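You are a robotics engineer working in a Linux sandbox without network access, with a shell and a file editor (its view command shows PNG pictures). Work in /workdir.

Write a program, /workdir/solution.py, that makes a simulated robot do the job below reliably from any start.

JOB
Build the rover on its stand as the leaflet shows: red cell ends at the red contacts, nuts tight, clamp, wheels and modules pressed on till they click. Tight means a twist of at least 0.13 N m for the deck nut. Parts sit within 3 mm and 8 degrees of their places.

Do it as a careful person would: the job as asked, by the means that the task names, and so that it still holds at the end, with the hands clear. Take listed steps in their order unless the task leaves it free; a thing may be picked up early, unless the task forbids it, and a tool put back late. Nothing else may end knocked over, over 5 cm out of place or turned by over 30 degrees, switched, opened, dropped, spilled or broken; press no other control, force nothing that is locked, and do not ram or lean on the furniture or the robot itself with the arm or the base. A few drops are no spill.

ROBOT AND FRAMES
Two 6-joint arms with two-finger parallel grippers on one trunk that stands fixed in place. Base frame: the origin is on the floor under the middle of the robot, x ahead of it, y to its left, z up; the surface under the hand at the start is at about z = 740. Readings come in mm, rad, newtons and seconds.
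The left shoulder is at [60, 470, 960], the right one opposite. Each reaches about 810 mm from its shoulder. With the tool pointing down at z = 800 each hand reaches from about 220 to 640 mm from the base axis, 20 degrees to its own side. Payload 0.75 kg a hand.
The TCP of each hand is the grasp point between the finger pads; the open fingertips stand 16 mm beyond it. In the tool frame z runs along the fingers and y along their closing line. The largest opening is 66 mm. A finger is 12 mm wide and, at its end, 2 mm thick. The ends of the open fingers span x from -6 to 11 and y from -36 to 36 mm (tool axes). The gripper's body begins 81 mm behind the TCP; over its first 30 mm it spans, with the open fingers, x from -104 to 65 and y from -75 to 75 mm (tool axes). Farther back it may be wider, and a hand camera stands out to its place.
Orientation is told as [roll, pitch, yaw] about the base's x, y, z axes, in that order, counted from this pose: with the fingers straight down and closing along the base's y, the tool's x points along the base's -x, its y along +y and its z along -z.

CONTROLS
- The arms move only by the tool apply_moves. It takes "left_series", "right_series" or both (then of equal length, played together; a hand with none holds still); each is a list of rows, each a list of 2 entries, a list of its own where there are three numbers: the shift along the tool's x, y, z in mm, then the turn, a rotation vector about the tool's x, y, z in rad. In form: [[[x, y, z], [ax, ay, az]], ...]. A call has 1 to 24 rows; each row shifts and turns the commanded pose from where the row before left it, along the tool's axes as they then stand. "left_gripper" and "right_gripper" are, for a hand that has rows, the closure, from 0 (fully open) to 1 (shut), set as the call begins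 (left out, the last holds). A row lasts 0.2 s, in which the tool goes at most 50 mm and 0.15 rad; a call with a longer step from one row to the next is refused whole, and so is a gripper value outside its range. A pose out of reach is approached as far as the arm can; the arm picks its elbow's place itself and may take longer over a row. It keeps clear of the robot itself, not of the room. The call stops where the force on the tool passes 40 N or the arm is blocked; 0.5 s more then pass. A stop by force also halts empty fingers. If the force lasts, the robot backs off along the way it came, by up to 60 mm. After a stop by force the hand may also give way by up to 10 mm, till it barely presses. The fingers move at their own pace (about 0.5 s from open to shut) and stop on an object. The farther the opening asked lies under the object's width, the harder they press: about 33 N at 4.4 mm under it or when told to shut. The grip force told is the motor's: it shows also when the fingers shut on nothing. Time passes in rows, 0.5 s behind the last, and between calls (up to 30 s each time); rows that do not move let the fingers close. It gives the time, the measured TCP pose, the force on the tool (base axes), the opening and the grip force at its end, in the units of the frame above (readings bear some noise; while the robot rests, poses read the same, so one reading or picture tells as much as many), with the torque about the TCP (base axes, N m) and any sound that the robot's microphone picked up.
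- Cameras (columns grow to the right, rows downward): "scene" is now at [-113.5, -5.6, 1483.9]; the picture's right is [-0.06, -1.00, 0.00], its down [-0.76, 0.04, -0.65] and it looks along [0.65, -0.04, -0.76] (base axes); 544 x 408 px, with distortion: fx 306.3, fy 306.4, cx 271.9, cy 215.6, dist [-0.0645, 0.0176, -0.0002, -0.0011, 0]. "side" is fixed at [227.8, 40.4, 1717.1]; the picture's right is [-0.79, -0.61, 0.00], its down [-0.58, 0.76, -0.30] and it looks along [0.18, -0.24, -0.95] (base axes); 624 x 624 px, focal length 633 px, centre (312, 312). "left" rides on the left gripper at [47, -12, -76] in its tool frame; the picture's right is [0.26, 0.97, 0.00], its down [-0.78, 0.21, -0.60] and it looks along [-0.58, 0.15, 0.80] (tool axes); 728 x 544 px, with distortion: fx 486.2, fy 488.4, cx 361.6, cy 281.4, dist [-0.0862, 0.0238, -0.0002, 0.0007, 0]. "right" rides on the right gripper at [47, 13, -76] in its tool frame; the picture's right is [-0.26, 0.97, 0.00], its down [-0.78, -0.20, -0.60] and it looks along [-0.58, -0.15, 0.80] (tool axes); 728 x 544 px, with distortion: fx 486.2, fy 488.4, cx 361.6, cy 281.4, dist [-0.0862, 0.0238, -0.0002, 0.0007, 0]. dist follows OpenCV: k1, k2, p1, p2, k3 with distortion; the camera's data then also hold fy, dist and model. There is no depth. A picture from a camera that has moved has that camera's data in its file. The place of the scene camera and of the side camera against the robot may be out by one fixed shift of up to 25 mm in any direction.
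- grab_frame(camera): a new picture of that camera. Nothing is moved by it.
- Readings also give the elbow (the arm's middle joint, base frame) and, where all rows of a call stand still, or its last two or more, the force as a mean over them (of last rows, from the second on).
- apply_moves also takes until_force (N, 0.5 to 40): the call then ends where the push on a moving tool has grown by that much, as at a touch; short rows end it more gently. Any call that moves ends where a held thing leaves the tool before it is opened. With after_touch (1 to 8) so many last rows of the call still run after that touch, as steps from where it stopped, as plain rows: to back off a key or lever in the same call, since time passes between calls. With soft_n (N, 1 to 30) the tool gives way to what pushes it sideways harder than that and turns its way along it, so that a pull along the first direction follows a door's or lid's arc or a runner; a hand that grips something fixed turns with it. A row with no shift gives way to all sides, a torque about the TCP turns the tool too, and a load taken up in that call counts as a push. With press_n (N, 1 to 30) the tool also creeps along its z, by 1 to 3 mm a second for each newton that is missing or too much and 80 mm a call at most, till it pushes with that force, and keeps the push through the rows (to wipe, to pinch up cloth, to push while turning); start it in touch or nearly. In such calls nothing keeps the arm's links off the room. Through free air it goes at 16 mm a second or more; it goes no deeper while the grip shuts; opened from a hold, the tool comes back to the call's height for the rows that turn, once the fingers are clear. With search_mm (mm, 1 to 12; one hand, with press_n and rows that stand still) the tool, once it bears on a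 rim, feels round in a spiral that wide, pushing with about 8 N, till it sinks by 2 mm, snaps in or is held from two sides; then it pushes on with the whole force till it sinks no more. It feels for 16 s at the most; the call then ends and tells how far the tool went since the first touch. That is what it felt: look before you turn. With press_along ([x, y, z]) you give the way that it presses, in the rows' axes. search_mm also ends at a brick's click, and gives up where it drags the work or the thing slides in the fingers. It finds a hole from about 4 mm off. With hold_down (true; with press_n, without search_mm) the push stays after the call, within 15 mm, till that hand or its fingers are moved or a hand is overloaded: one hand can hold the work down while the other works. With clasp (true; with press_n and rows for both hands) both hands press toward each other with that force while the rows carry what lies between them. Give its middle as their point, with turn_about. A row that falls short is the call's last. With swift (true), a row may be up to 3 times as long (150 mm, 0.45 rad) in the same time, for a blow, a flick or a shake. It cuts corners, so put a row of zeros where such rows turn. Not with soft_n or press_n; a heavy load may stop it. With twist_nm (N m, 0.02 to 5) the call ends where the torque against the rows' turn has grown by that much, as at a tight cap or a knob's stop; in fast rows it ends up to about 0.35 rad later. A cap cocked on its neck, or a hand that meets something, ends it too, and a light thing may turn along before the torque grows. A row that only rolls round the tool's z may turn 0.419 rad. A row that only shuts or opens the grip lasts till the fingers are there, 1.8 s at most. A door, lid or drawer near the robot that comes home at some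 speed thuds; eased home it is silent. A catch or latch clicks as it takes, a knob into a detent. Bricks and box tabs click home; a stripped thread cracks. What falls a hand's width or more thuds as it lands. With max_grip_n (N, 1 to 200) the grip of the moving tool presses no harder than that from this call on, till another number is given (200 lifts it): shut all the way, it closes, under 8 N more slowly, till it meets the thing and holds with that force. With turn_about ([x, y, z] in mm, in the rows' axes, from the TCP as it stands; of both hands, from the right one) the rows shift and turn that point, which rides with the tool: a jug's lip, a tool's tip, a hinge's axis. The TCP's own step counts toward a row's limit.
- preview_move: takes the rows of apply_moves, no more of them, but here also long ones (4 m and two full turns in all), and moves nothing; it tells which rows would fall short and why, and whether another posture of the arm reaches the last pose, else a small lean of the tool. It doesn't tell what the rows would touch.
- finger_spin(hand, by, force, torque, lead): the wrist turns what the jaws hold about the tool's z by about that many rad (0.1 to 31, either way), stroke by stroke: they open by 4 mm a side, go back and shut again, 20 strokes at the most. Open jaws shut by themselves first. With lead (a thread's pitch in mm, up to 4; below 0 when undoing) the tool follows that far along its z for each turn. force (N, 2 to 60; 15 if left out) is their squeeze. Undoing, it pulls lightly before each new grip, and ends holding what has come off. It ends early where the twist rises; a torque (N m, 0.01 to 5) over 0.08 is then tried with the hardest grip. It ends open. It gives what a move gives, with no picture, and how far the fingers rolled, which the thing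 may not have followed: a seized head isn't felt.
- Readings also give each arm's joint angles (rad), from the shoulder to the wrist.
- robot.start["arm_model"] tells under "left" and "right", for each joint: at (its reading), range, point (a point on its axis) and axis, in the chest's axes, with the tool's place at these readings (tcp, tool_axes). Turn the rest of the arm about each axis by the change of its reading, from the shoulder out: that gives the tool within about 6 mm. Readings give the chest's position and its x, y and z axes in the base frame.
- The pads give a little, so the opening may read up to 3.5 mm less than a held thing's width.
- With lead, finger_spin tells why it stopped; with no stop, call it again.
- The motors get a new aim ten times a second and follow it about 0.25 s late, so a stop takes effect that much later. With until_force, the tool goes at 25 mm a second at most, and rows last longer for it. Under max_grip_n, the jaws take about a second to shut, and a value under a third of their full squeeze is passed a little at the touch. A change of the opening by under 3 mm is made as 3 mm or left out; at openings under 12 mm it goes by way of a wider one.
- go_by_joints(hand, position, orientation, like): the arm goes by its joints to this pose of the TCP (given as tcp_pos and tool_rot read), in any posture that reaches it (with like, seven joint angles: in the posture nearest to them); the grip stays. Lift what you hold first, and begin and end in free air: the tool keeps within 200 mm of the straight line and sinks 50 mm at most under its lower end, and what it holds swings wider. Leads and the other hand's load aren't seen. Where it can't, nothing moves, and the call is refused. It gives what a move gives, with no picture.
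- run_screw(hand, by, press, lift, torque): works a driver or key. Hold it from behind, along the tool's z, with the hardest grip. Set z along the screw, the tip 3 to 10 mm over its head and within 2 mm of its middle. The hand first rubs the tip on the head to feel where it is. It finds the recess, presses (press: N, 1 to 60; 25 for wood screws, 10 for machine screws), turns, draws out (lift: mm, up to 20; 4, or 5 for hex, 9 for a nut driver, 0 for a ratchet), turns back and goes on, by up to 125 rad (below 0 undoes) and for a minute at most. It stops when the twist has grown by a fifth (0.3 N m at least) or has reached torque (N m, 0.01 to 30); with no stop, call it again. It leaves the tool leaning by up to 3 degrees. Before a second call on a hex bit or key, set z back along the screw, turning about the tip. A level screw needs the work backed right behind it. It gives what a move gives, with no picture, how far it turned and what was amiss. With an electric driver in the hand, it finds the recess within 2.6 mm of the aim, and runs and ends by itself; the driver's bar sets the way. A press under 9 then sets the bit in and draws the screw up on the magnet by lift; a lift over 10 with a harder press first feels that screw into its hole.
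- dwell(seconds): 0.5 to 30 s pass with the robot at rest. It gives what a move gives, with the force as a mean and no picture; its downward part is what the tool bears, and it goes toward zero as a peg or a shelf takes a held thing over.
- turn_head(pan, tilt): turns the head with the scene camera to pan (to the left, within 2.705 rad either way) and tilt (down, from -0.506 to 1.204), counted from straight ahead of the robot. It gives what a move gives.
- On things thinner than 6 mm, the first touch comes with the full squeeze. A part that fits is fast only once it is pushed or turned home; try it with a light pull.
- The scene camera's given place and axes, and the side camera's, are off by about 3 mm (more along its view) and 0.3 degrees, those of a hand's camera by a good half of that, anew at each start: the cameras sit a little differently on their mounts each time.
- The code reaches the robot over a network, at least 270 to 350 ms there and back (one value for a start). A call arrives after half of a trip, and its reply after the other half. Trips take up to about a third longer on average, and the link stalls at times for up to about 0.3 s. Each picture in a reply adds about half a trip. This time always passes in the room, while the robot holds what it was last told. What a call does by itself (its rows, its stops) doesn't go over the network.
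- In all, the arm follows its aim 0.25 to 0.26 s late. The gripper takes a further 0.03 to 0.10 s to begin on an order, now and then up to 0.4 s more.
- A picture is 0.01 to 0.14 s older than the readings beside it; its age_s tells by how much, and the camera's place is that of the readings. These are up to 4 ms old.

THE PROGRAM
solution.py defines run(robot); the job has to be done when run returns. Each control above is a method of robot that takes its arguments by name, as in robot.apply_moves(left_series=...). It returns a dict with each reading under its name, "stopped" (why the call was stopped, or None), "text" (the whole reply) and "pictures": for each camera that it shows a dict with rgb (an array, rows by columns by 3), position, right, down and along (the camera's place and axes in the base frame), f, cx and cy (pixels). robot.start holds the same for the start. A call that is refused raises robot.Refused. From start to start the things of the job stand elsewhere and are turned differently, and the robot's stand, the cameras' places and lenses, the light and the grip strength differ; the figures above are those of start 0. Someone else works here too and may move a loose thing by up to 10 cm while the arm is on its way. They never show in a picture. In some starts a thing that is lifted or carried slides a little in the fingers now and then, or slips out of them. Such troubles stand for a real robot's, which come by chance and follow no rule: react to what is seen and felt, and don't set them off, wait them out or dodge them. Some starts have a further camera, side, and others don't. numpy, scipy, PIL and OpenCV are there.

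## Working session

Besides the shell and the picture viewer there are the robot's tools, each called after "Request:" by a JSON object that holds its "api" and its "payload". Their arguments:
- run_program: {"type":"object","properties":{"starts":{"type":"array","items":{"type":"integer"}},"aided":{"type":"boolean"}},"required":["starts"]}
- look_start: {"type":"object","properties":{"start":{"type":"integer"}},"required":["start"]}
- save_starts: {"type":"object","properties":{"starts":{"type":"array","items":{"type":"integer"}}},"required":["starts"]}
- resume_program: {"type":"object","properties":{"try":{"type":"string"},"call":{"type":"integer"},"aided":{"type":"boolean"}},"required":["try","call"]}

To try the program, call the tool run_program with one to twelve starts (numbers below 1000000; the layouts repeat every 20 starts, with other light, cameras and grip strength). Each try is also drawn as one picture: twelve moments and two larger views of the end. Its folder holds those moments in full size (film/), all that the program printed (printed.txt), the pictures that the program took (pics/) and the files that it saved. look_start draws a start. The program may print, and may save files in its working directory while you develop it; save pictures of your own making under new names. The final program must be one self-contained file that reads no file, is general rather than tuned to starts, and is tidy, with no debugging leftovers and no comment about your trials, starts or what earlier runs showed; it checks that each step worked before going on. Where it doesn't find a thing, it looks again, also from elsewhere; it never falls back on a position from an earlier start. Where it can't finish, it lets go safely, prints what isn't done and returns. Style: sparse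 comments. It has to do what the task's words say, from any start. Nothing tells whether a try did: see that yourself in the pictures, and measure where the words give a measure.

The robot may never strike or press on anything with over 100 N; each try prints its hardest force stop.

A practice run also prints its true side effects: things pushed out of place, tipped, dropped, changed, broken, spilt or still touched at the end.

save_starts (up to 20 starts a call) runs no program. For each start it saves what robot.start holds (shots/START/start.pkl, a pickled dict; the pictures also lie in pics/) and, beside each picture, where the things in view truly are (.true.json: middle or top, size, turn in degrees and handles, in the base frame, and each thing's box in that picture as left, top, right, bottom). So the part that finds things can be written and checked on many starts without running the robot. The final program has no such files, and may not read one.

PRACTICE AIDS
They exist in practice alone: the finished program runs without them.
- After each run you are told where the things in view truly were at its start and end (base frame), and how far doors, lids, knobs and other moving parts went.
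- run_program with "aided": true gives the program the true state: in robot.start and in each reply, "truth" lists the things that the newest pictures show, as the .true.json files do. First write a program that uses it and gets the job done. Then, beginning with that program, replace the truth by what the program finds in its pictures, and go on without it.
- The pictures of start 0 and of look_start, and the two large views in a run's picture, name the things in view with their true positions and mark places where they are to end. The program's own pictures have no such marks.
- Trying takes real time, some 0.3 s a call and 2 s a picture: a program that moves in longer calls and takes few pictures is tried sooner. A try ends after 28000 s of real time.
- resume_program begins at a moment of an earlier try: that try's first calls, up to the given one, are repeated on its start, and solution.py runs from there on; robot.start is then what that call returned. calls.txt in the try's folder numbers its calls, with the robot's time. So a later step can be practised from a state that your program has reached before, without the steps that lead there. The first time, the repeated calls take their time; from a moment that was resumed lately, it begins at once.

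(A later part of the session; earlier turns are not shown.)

```bash
cd /workdir && wc -l src/*.py exp/*.py && cat exp/cfg.json
```

```text
   127 src/a_geom.py
   148 src/b_shape.py
   230 src/c_vision.py
   226 src/d_arm.py
   157 src/e_kit.py
   297 src/f_world.py
   226 src/g_plan.py
   170 src/h_bench.py
   276 src/i_work.py
    53 exp/base.py
    52 exp/dev.py
    17 exp/e1.py
    12 exp/e2.py
    37 exp/e3.py
    41 exp/e4.py
    29 exp/e5.py
    10 exp/r1.py
    35 exp/s1.py
    26 exp/s2.py
    28 exp/s3.py
    16 exp/s4.py
    26 exp/s5.py
    20 exp/s6.py
    13 exp/v1.py
  2272 total
{"steps":[0,1,2]}
```

```bash
cd /workdir && cat src/a_geom.py src/b_shape.py src/d_arm.py
```

```text
"""Builds the rover kit on its stand.

The station and the parts are described by boxes and cylinders. Their edges are fitted to the hand
cameras' pictures, which gives the true pose of the hand and of every part in the station's frame.
Lengths are in mm, angles in rad.
"""
import itertools
from functools import lru_cache

import cv2
import numpy as np
from scipy.linalg import block_diag
from scipy.spatial import ConvexHull
from scipy.spatial.transform import Rotation

cv2.setNumThreads(1)
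PI = np.pi
EX, EY, EZ = np.eye(3)
DOWN = np.diag([-1., 1., -1.])


class Trouble(Exception):
    """A step did not work out."""


class Stopped(Trouble):
    """The robot ended a move by itself."""


# ---------------------------------------------------------------- geometry

def rx(a):
    c, s = np.cos(a), np.sin(a)
    return np.array([[1, 0, 0], [0, c, -s], [0, s, c]])


def ry(a):
    c, s = np.cos(a), np.sin(a)
    return np.array([[c, 0, s], [0, 1, 0], [-s, 0, c]])


def rz(a):
    c, s = np.cos(a), np.sin(a)
    return np.array([[c, -s, 0], [s, c, 0], [0, 0, 1]])


def pose(p=(0, 0, 0), R=None):
    T = np.eye(4)
    T[:3, 3] = p
    if R is not None:
        T[:3, :3] = R
    return T


def inv(T):
    return pose(-T[:3, :3].T @ T[:3, 3], T[:3, :3].T)


def apply(T, P):
    return np.asarray(P, float) @ T[:3, :3].T + T[:3, 3]


def shifted(T, d):
    return pose(T[:3, 3] + d, T[:3, :3])


def norm(v):
    return np.linalg.norm(v, axis=-1)


def unit(v):
    return v / np.maximum(norm(v), 1e-9)[..., None]


def wrap(a, period=2 * PI):
    return (a + period / 2) % period - period / 2


def rotation(v):
    return cv2.Rodrigues(np.asarray(v, float))[0]


def rotvec(R):
    return Rotation.from_matrix(R).as_rotvec()


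def step(d):
    """Pose of a small motion [shift, rotation vector]."""
    return pose(d[:3], rotation(d[3:]))


def change(A, B):
    """The motion, in A's axes, that takes A to B."""
    D = inv(A) @ B
    return np.r_[D[:3, 3], rotvec(D[:3, :3])]


def blend(A, B, f):
    return A @ step(change(A, B) * f)


def adjoint(T):
    """Carries a small motion from T's own axes to those that T is given in."""
    R = T[:3, :3]
    return np.block([[R, np.cross(T[:3, 3], R.T).T], [np.zeros((3, 3)), R]])


def spread(shift, turn):
    return np.diag(np.r_[np.ones(3) * shift, np.ones(3) * turn] ** 2)


def heading(v):
    return np.arctan2(v[1], v[0])


def angle(a, b):
    return np.arccos(np.clip(unit(np.asarray(a, float)) @ unit(np.asarray(b, float)), -1, 1))


def swing(a, b):
    """The least rotation that takes direction a to direction b."""
    axis = np.cross(a, b)
    if norm(axis) < 1e-6:
        axis = np.cross(a, EX if abs(a[0]) < .9 else EY)
    return rotation(unit(axis) * angle(a, b))


# ---------------------------------------------------------------- shapes

BOX, ROD, LINE = range(3)
AXES = {'x': ry(PI / 2), 'y': rx(-PI / 2), 'z': np.eye(3)}


def box(x, y, z, colour, turn=0.):
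    lo, hi = np.sort([x, y, z], axis=1).T
    return [(BOX, (lo + hi) / 2, rz(turn), (hi - lo) / 2, colour)]


def rod(at, span, radius, colour, axis='z'):
    """A cylinder along an axis; `at` holds its two other coordinates."""
    centre = np.insert(np.array(at, float), 'xyz'.index(axis), np.mean(span))
    return [(ROD, centre, AXES[axis], np.array([radius, radius, abs(span[1] - span[0]) / 2]), colour)]


def plate(x, y, z, r, colour):
    inner_x, inner_y = (x[0] + r, x[1] - r), (y[0] + r, y[1] - r)
    corners = [rod(at, z, r, colour)[0] for at in itertools.product(inner_x, inner_y)]
    return box(inner_x, y, z, colour) + box(x, inner_y, z, colour) + corners


def line(a, b, z, colour):
    a, b = np.array([*a, z], float), np.array([*b, z], float)
    return [(LINE, (a + b) / 2, rz(heading(b - a)), np.array([norm(b - a) / 2, 0, 0]), colour)]


def outline(x, y, colour, corner=6):
    return sum([line((u, y[0] + corner), (u, y[1] - corner), 0, colour) for u in x]
               + [line((x[0] + corner, v), (x[1] - corner, v), 0, colour) for v in y], [])


class Shape:
    """A union of solids, with points sampled along their edges. Blunt solids have no edges to go by."""
    PITCH = 1.2

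    def __init__(self, solids, blunt=()):
        self.kind, self.centre, self.axes, self.half, self.colour = (np.array(c) for c in zip(*solids, *blunt))
        self.sharp = np.arange(len(self.kind)) < len(solids)
        rows = [np.c_[np.full(len(e), i), np.arange(len(e)), e]
                for i in range(len(solids)) for e in self._edges(self.kind[i], self.half[i])]
        rows = np.vstack(rows)
        self.owner, self.rank = rows[:, 0].astype(int), rows[:, 1].astype(int)
        axes = self.axes[self.owner]
        self.points = self.centre[self.owner] + np.einsum('nij,nj->ni', axes, rows[:, 2:5])
        self.along, self.face_a, self.face_b = (np.einsum('nij,nj->ni', axes, rows[:, k:k + 3]) for k in (5, 8, 11))
        P = np.vstack([self.corners(i) for i in range(len(self.kind))])
        self.hull = P[ConvexHull(P).vertices]

    def corners(self, i):
        rim = [(np.cos(t), np.sin(t)) for t in np.arange(24) * PI / 12]
        outline_ = rim if self.kind[i] == ROD else itertools.product((-1, 1), (-1, 1))
        return np.array([(x, y, z) for x, y in outline_ for z in (-1, 1)]) * self.half[i] @ self.axes[i].T + self.centre[i]

    def _run(self, half):
        n = int((2 * half - .8) / self.PITCH)
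        return (np.arange(n) - (n - 1) / 2) * self.PITCH

    def _edges(self, kind, h):
        def pack(*columns):
            return np.hstack(np.broadcast_arrays(*columns))
        eye = np.eye(3)
        if kind == LINE:
            yield pack(np.outer(self._run(h[0]), EX), EX, EZ, EZ)
        elif kind == BOX:
            for k, a, b in itertools.product(range(3), (-1, 1), (-1, 1)):
                u, v = a * eye[k - 1], b * eye[k - 2]
                if h[k] > 1.1:
                    yield pack(np.outer(self._run(h[k]), eye[k]) + (u + v) * h, eye[k], u, v)
        else:
            t = np.linspace(0, 2 * PI, max(12, int(2 * PI * h[0] / self.PITCH)), endpoint=False)
            out = np.c_[np.cos(t), np.sin(t), 0 * t]
            for end in (-1, 1) if h[2] > .1 else (1,):
                yield pack(out * h[0] + end * h[2] * EZ, np.cross(EZ, out), out, end * EZ)

    def edges(self, eye):
        """Points, tangents, owners and ranks of the edges that face an eye."""
        to_eye = eye - self.points
        keep = ((to_eye * self.face_a).sum(1) > 0) | ((to_eye * self.face_b).sum(1) > 0)
        found = [(self.points[keep], self.along[keep], self.owner[keep], self.rank[keep])]
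        for i in np.flatnonzero(self.sharp & (self.kind == ROD) & (self.half[:, 2] > 1.1)):
            e, r = (eye - self.centre[i]) @ self.axes[i], self.half[i, 0]
            if norm(e[:2]) > 1.5 * r:
                run = self._run(self.half[i, 2])
                for side in (-1, 1):
                    t = heading(e) + side * np.arccos(r / norm(e[:2]))
                    P = (np.outer(run, EZ) + [r * np.cos(t), r * np.sin(t), 0]) @ self.axes[i].T + self.centre[i]
                    found.append((P, np.tile(self.axes[i][:, 2], (len(P), 1)), np.full(len(P), i), np.arange(len(P))))
        return [np.concatenate(c) for c in zip(*found)]


class Scene:
    """Placed shapes, for casting rays and measuring clearances."""

    def __init__(self, bodies):
        columns = []
        for n, (shape, T) in enumerate(bodies):
            k = shape.kind != LINE
            columns.append((shape.kind[k], apply(T, shape.centre[k]), T[:3, :3] @ shape.axes[k], shape.half[k],
                            shape.colour[k], np.full(k.sum(), n), np.flatnonzero(k)))
        self.kind, self.centre, self.axes, self.half, self.colour, self.body, self.index = (
            np.concatenate(c) for c in zip(*columns))
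        self.radius = norm(self.half)

    def cast(self, eye, rays):
        """Range, solid (-1: none) and surface normal of the first hit of unit rays."""
        to = self.centre - eye
        ray, solid = np.nonzero(rays @ to.T > np.where(norm(to) > self.radius, np.sqrt(
            np.maximum((to ** 2).sum(1) - self.radius ** 2, 0)), -1e9))
        o = np.einsum('nji,nj->ni', self.axes, -to)[solid]
        d = np.einsum('nji,nj->ni', self.axes[solid], rays[ray])
        d[np.abs(d) < 1e-9] = 1e-9
        h, round_ = self.half[solid], self.kind[solid] == ROD
        near, far = -o / d - h / np.abs(d), -o / d + h / np.abs(d)
        a, b = d[:, 0] ** 2 + d[:, 1] ** 2, o[:, 0] * d[:, 0] + o[:, 1] * d[:, 1]
        root = b * b - a * (o[:, 0] ** 2 + o[:, 1] ** 2 - h[:, 0] ** 2)
        root = np.sign(root) * np.sqrt(np.abs(root))
        near[round_, :2], far[round_, :2] = ((-b - root) / a)[round_, None], ((-b + root) / a)[round_, None]
        t = near.max(1)
        hits = np.flatnonzero((t < far.min(1)) & (t > 0))
        hits = hits[np.argsort(-t[hits])]
        first = np.full(len(rays), -1)
        first[ray[hits]] = hits
        met = first >= 0
        k = first[met]
        face = near[k].argmax(1)
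        n = -np.eye(3)[face] * np.sign(d[k])
        wall = round_[k] & (face < 2)
        n[wall] = unit((o[k] + d[k] * t[k, None]) * [1, 1, 0])[wall]
        reach, which, normal = np.full(len(rays), 1e4), np.full(len(rays), -1), np.tile(EZ, (len(rays), 1))
        reach[met], which[met], normal[met] = t[k], solid[k], np.einsum('nij,nj->ni', self.axes[solid[k]], n)
        return reach, which, normal

    def distance(self, P, limit=30.):
        """Distance of each point from the nearest solid (negative inside), up to a limit."""
        gap = (P ** 2).sum(1)[:, None] - 2 * P @ self.centre.T + (self.centre ** 2).sum(1)
        point, solid = np.nonzero(gap < (self.radius + limit) ** 2)
        q = np.einsum('nji,nj->ni', self.axes[solid], P[point] - self.centre[solid])
        round_ = self.kind[solid] == ROD
        q[round_, 0] = norm(q[round_, :2])
        q = np.abs(q) - self.half[solid]
        q[round_, 1] = -1e3
        out = np.full(len(P), float(limit))
        np.minimum.at(out, point, norm(np.maximum(q, 0)) + np.minimum(q.max(1), 0))
        return out


# ---------------------------------------------------------------- arms

UPPER_ARM, CRANK = np.hypot(60, 300), np.arctan2(60, 300)
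FOREARM, HAND, STRETCH, WIDEST = 300., 199.7, 592., 66.
LOW = np.array([-2.4, -1.5, .2, -2.6, .22, -2.95])
HIGH = np.array([2.4, 1.19, 2.6, 2.6, 2.15, 2.95])
STIFFNESS = np.array([250., 280., 220., 65., 75., 65.])
SAG = np.array([0, .0026, .0023, .005, .005, 0])
IDLE_PLAY = np.array([.0025, .001, .0005, .003, .004, .004])
SHIFT_NOISE, TURN_NOISE = .3, .0025
LEVER = np.array([550., 550., 350., 200., 200., 60.])
STILL = [[0., 0., 0.], [0., 0., 0.]]


class Arm:
    """One arm in terms of its own readings.

    Friction lets each joint rest anywhere in a band around its command. The middle and the width of that band
    are learnt while the arm moves, and commands are led ahead by them.
    """

    def __init__(self, rig, side):
        self.rig, self.side, self.name = rig, side, 'left' if side > 0 else 'right'
        self.shoulder = np.array([60., 470. * side, 960.])
        self.signs = np.array([-side, 1, 1, -side, 1, -side])
        self.band = np.repeat([0., 1.], 6)
        self.doubt = np.diag(np.repeat([.003, .2], 6)) ** 2
        self.aim = self.q = self.width = self.torque = self.force = None
        self.lost = True

    def links(self, q):
        """Tool pose, and a point and the axis of each joint."""
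        waist = rz(q[0])
        fore = waist @ ry(q[1] + q[2])
        rolled = fore @ rz(q[3])
        R = rolled @ ry(q[4]) @ rz(q[5])
        elbow = self.shoulder + waist @ ry(q[1] + CRANK)[:, 2] * UPPER_ARM
        wrist = elbow + fore[:, 2] * FOREARM
        return (pose(wrist + R[:, 2] * HAND, R), np.array([self.shoulder] * 2 + [elbow] + [wrist] * 3),
                np.array([EZ, waist[:, 1], waist[:, 1], fore[:, 2], rolled[:, 1], R[:, 2]]))

    def tool(self, q):
        return self.links(q)[0]

    def jacobian(self, q, point=None):
        T, points, axes = self.links(q)
        return np.c_[np.cross(axes, (T[:3, 3] if point is None else point) - points), axes].T

    def weight_torque(self, q):
        T, points, axes = self.links(q)
        middles = np.array([points[1:3].mean(0), points[2:4].mean(0), T[:3, 3] - 110 * T[:3, 2]])
        carried = np.array([[0, 0, 0], [1, 1, 1], [0, 1, 1], [0, 0, 1], [0, 0, 1], [0, 0, 0]]) * [7.8, 5.9, 8.8]
        return np.einsum('jm,jmi,ji->j', carried, np.cross(middles - points[:, None], -EZ), axes) / 1000

    def joints(self, T):
        """Joint angles for tool poses, and how far the wrist then is from the shoulder."""
        w = T[..., :3, 3] - T[..., :3, 2] * HAND - self.shoulder
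        far = norm(w)
        bend = np.arccos(np.clip((far ** 2 - UPPER_ARM ** 2 - FOREARM ** 2) / (2 * UPPER_ARM * FOREARM), -1, 1))
        q1 = np.arctan2(w[..., 1], w[..., 0])
        q2 = np.arctan2(norm(w[..., :2]), w[..., 2]) - CRANK - np.arctan2(
            FOREARM * np.sin(bend), UPPER_ARM + FOREARM * np.cos(bend))
        pitch = q2 + bend + CRANK
        out, across = np.stack([np.cos(q1), np.sin(q1), 0 * q1], -1), np.stack([-np.sin(q1), np.cos(q1), 0 * q1], -1)
        c, s = np.cos(pitch)[..., None], np.sin(pitch)[..., None]
        M = np.stack([out * c - EZ * s, across, out * s + EZ * c], -2) @ T[..., :3, :3]
        return np.stack([q1, q2, bend + CRANK, np.arctan2(M[..., 1, 2], M[..., 0, 2]),
                         np.arccos(np.clip(M[..., 2, 2], -1, 1)), np.arctan2(M[..., 2, 1], -M[..., 2, 0])], -1), far

    def read(self, reply):
        def get(key):
            return np.array(reply[self.name + '_' + key], float)
        q = get('joint angles')[[0, 1, 3, 4, 5, 6]] * self.signs
        T, J = self.tool(q), self.jacobian(q)
        told = Rotation.from_euler('xyz', get('tool_rot')).as_matrix() @ DOWN
        miss = np.r_[get('tcp_pos') - T[:3, 3], rotvec(told @ T[:3, :3].T)]
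        trust = J.T / np.repeat([.1, .0007], 3) ** 2
        self.q = q + np.linalg.solve(trust @ J + np.eye(6) / .0006 ** 2, trust @ miss)
        self.force, self.width = get('force'), float(get('gripper_width'))
        self.torque = J.T @ np.r_[self.force / 1000, get('moment')]

    def play(self, q, band=None):
        """How far the joints sag from their commands, and the half widths of their bands."""
        band = self.band if band is None else band
        load = self.weight_torque(q)
        return load * SAG + band[..., :6], (np.abs(load) * .0021 + IDLE_PLAY) * band[..., 6:]

    def order_for(self, q, way=0):
        """The command that brings the joints to q when they move in the given ways (0: keeps them there)."""
        sag, half = self.play(q)
        return q - sag + way * half

    def scatter(self, shift, turn):
        """Covariance of the joints for a scatter of the tool's pose."""
        back = np.linalg.inv(self.jacobian(self.q))
        return back @ spread(shift, turn) @ back.T

    def learn(self, before, turned):
        sag, half = self.play(self.q)
        moved, off = self.q - before, self.q - self.command - sag
        travel = np.abs(moved) @ LEVER
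        self.doubt[:6, :6] += np.diag(IDLE_PLAY + half / 3) ** 2 * min(.06 + travel / 400, .4) ** 2
        self.doubt[:6, :6] += self.scatter(.05, TURN_NOISE * 1.3 * turned)
        self.doubt[6:, 6:] += np.eye(6) * (.01 + min(travel / 4000, .05)) ** 2
        slid = (np.abs(moved) > .0016) & (moved * off < .3 * half * np.abs(moved))
        way = np.where(slid, np.sign(moved), -np.sign(off))
        used = slid | (np.abs(off) > half)
        H = np.c_[np.eye(6), np.diag(-way * half / self.band[6:])][used]
        noise = (self.scatter(SHIFT_NOISE, 0) + np.eye(6) * .0006 ** 2)[used][:, used]
        gain = self.doubt @ H.T @ np.linalg.inv(H @ self.doubt @ H.T + noise)
        self.band += gain @ (off + way * half)[used]
        self.doubt -= gain @ H @ self.doubt
        self.band[6:] = np.clip(self.band[6:], .4, 1.8)

    @property
    def command(self):
        return self.joints(self.aim)[0]

    def resume(self):
        """Sets the command anew; in free air only."""
        order = self.order_for(self.q)
        self.aim, self.lost = self.tool(order), False
        self.rig.call('go_by_joints', hand=self.name, position=self.aim[:3, 3].tolist(),
                      orientation=Rotation.from_matrix(self.aim[:3, :3] @ DOWN).as_euler('xyz').tolist(),
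                      like=np.insert(order * self.signs, 2, 0).tolist())

    def rows(self, orders, pace):
        """Rows of apply_moves that lead through the given commands, each with the pose commanded at its end."""
        rows, aim, q = [], self.aim, self.command
        for goal in orders:
            goal = np.clip(goal, LOW - .06, HIGH + .025)
            whole, count = change(aim, self.tool(goal)), 1
            straight = norm(whole[3:]) < 1e-5 and norm(whole[:3]) < 40
            while True:
                poses = [aim @ step(whole * f) if straight else self.tool(q + (goal - q) * f)
                         for f in np.linspace(0, 1, count + 1)]
                steps = np.array([change(a, b) for a, b in zip(poses, poses[1:])])
                over = max(norm(steps[:, :3]).max() / pace, norm(steps[:, 3:]).max() / .145)
                if over <= 1:
                    break
                count = max(count + 1, int(count * over))
            for T in poses[1:]:
                d = change(aim, T)
                d = np.r_[d[:3].round(1), d[3:].round(4) * (not straight)]
                aim = aim @ step(d)
                rows.append(([d[:3].tolist(), d[3:].tolist()], aim))
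            q = goal
        return rows

    def send(self, orders, pace=40., **options):
        rows = self.rows(orders, pace)
        for first in range(0, len(rows), 24):
            series, aims = zip(*rows[first:first + 24])
            reply = self.rig.call('apply_moves', **{self.name + '_series': list(series)}, **options)
            self.aim = aims[-1]
            if reply['stopped']:
                self.aim, self.lost = self.tool(self.order_for(self.q)), True
                raise Stopped(reply['stopped'])

    def slide(self, path, pace=40., **options):
        """Moves the joints along a path, making up for their friction."""
        before = [self.q, *path]
        orders = [self.order_for(b, np.clip((b - a) * 250, -1, 1)) for a, b in zip(before, path)]
        self.send(orders, pace, **options)

    def nudge(self, q, point, weights, free=True):
        """Makes a small move to q. The weights (base axes) tell which errors count at a point of the tool.

        Aims scatter, and more so when they turn. So commands are tried on the friction model first.
        """
        rng, before = np.random.default_rng(0), self.q
        J, wanted = self.jacobian(before, apply(self.tool(before), point)), q - before
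        sag, half = self.play(before, rng.multivariate_normal(self.band, self.doubt, 24))
        led = self.tool(self.order_for(before + wanted, np.clip(wanted * 400, -1, 1)))
        options = []
        for turned, aim in enumerate((shifted(self.aim, J[:3] @ wanted), led)):
            order = self.joints(aim)[0]
            back = np.linalg.inv(self.jacobian(order))
            noise = rng.normal(size=(24, 6)) * np.repeat([SHIFT_NOISE, TURN_NOISE * 1.4 * turned], 3)
            rest, d = order + sag + (noise - noise.mean(0)) @ back.T, np.zeros(3)
            for width in (2.5, 1.2, .5, .2):
                tries = d + rng.normal(size=(200, 3)) * width * np.linspace(0, 1, 200)[:, None] ** .3
                middle = rest + (tries @ back[:, :3].T)[:, None]
                miss = (np.clip(before, middle - half, middle + half) - before - wanted) @ (weights @ J).T
                cost = (miss ** 2).sum(2).mean(1) + .002 * (tries ** 2).sum(1)
                d = tries[cost.argmin()]
            options.append((cost.min() + .06 * turned, turned, shifted(aim, d)))
        _, turned, aim = min(options, key=lambda o: o[0])
        self.send([self.joints(aim)[0]], 2.5)
        if free:
            self.learn(before, turned)

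    def pushing(self, q, point, force, way=None):
        """The command under which the joints, on their way to q, push there with a force (base axes)."""
        J = self.jacobian(q, apply(self.tool(q), point))
        way = np.clip((q - self.q) * 600, -1, 1) if way is None else way
        return self.order_for(q, way) + J[:3].T @ force / 1000 / STIFFNESS

    def open_to(self, width, wait=3, **options):
        self.rig.call('apply_moves', **{self.name + '_series': [STILL] * wait,
                                        self.name + '_gripper': float(np.clip(1 - width / WIDEST, 0, 1))}, **options)


class Rig:
    """The robot, with the latest readings of both arms."""

    def __init__(self, robot):
        self.robot, self.sounds = robot, []
        self.arms = Arm(self, 1), Arm(self, -1)
        for arm in self.arms:
            arm.read(robot.start)

    def call(self, control, **arguments):
        try:
            reply = getattr(self.robot, control)(**arguments)
        except self.robot.Refused as why:
            raise Trouble(f'{control} was refused: {why}')
        for arm in self.arms:
            arm.read(reply)
        self.sounds += [row for row in reply['text'].lower().splitlines() if 'sound' in row or 'heard' in row]
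        return reply

    def picture(self, camera):
        return self.robot.grab_frame(camera=camera)['pictures'][camera]
```

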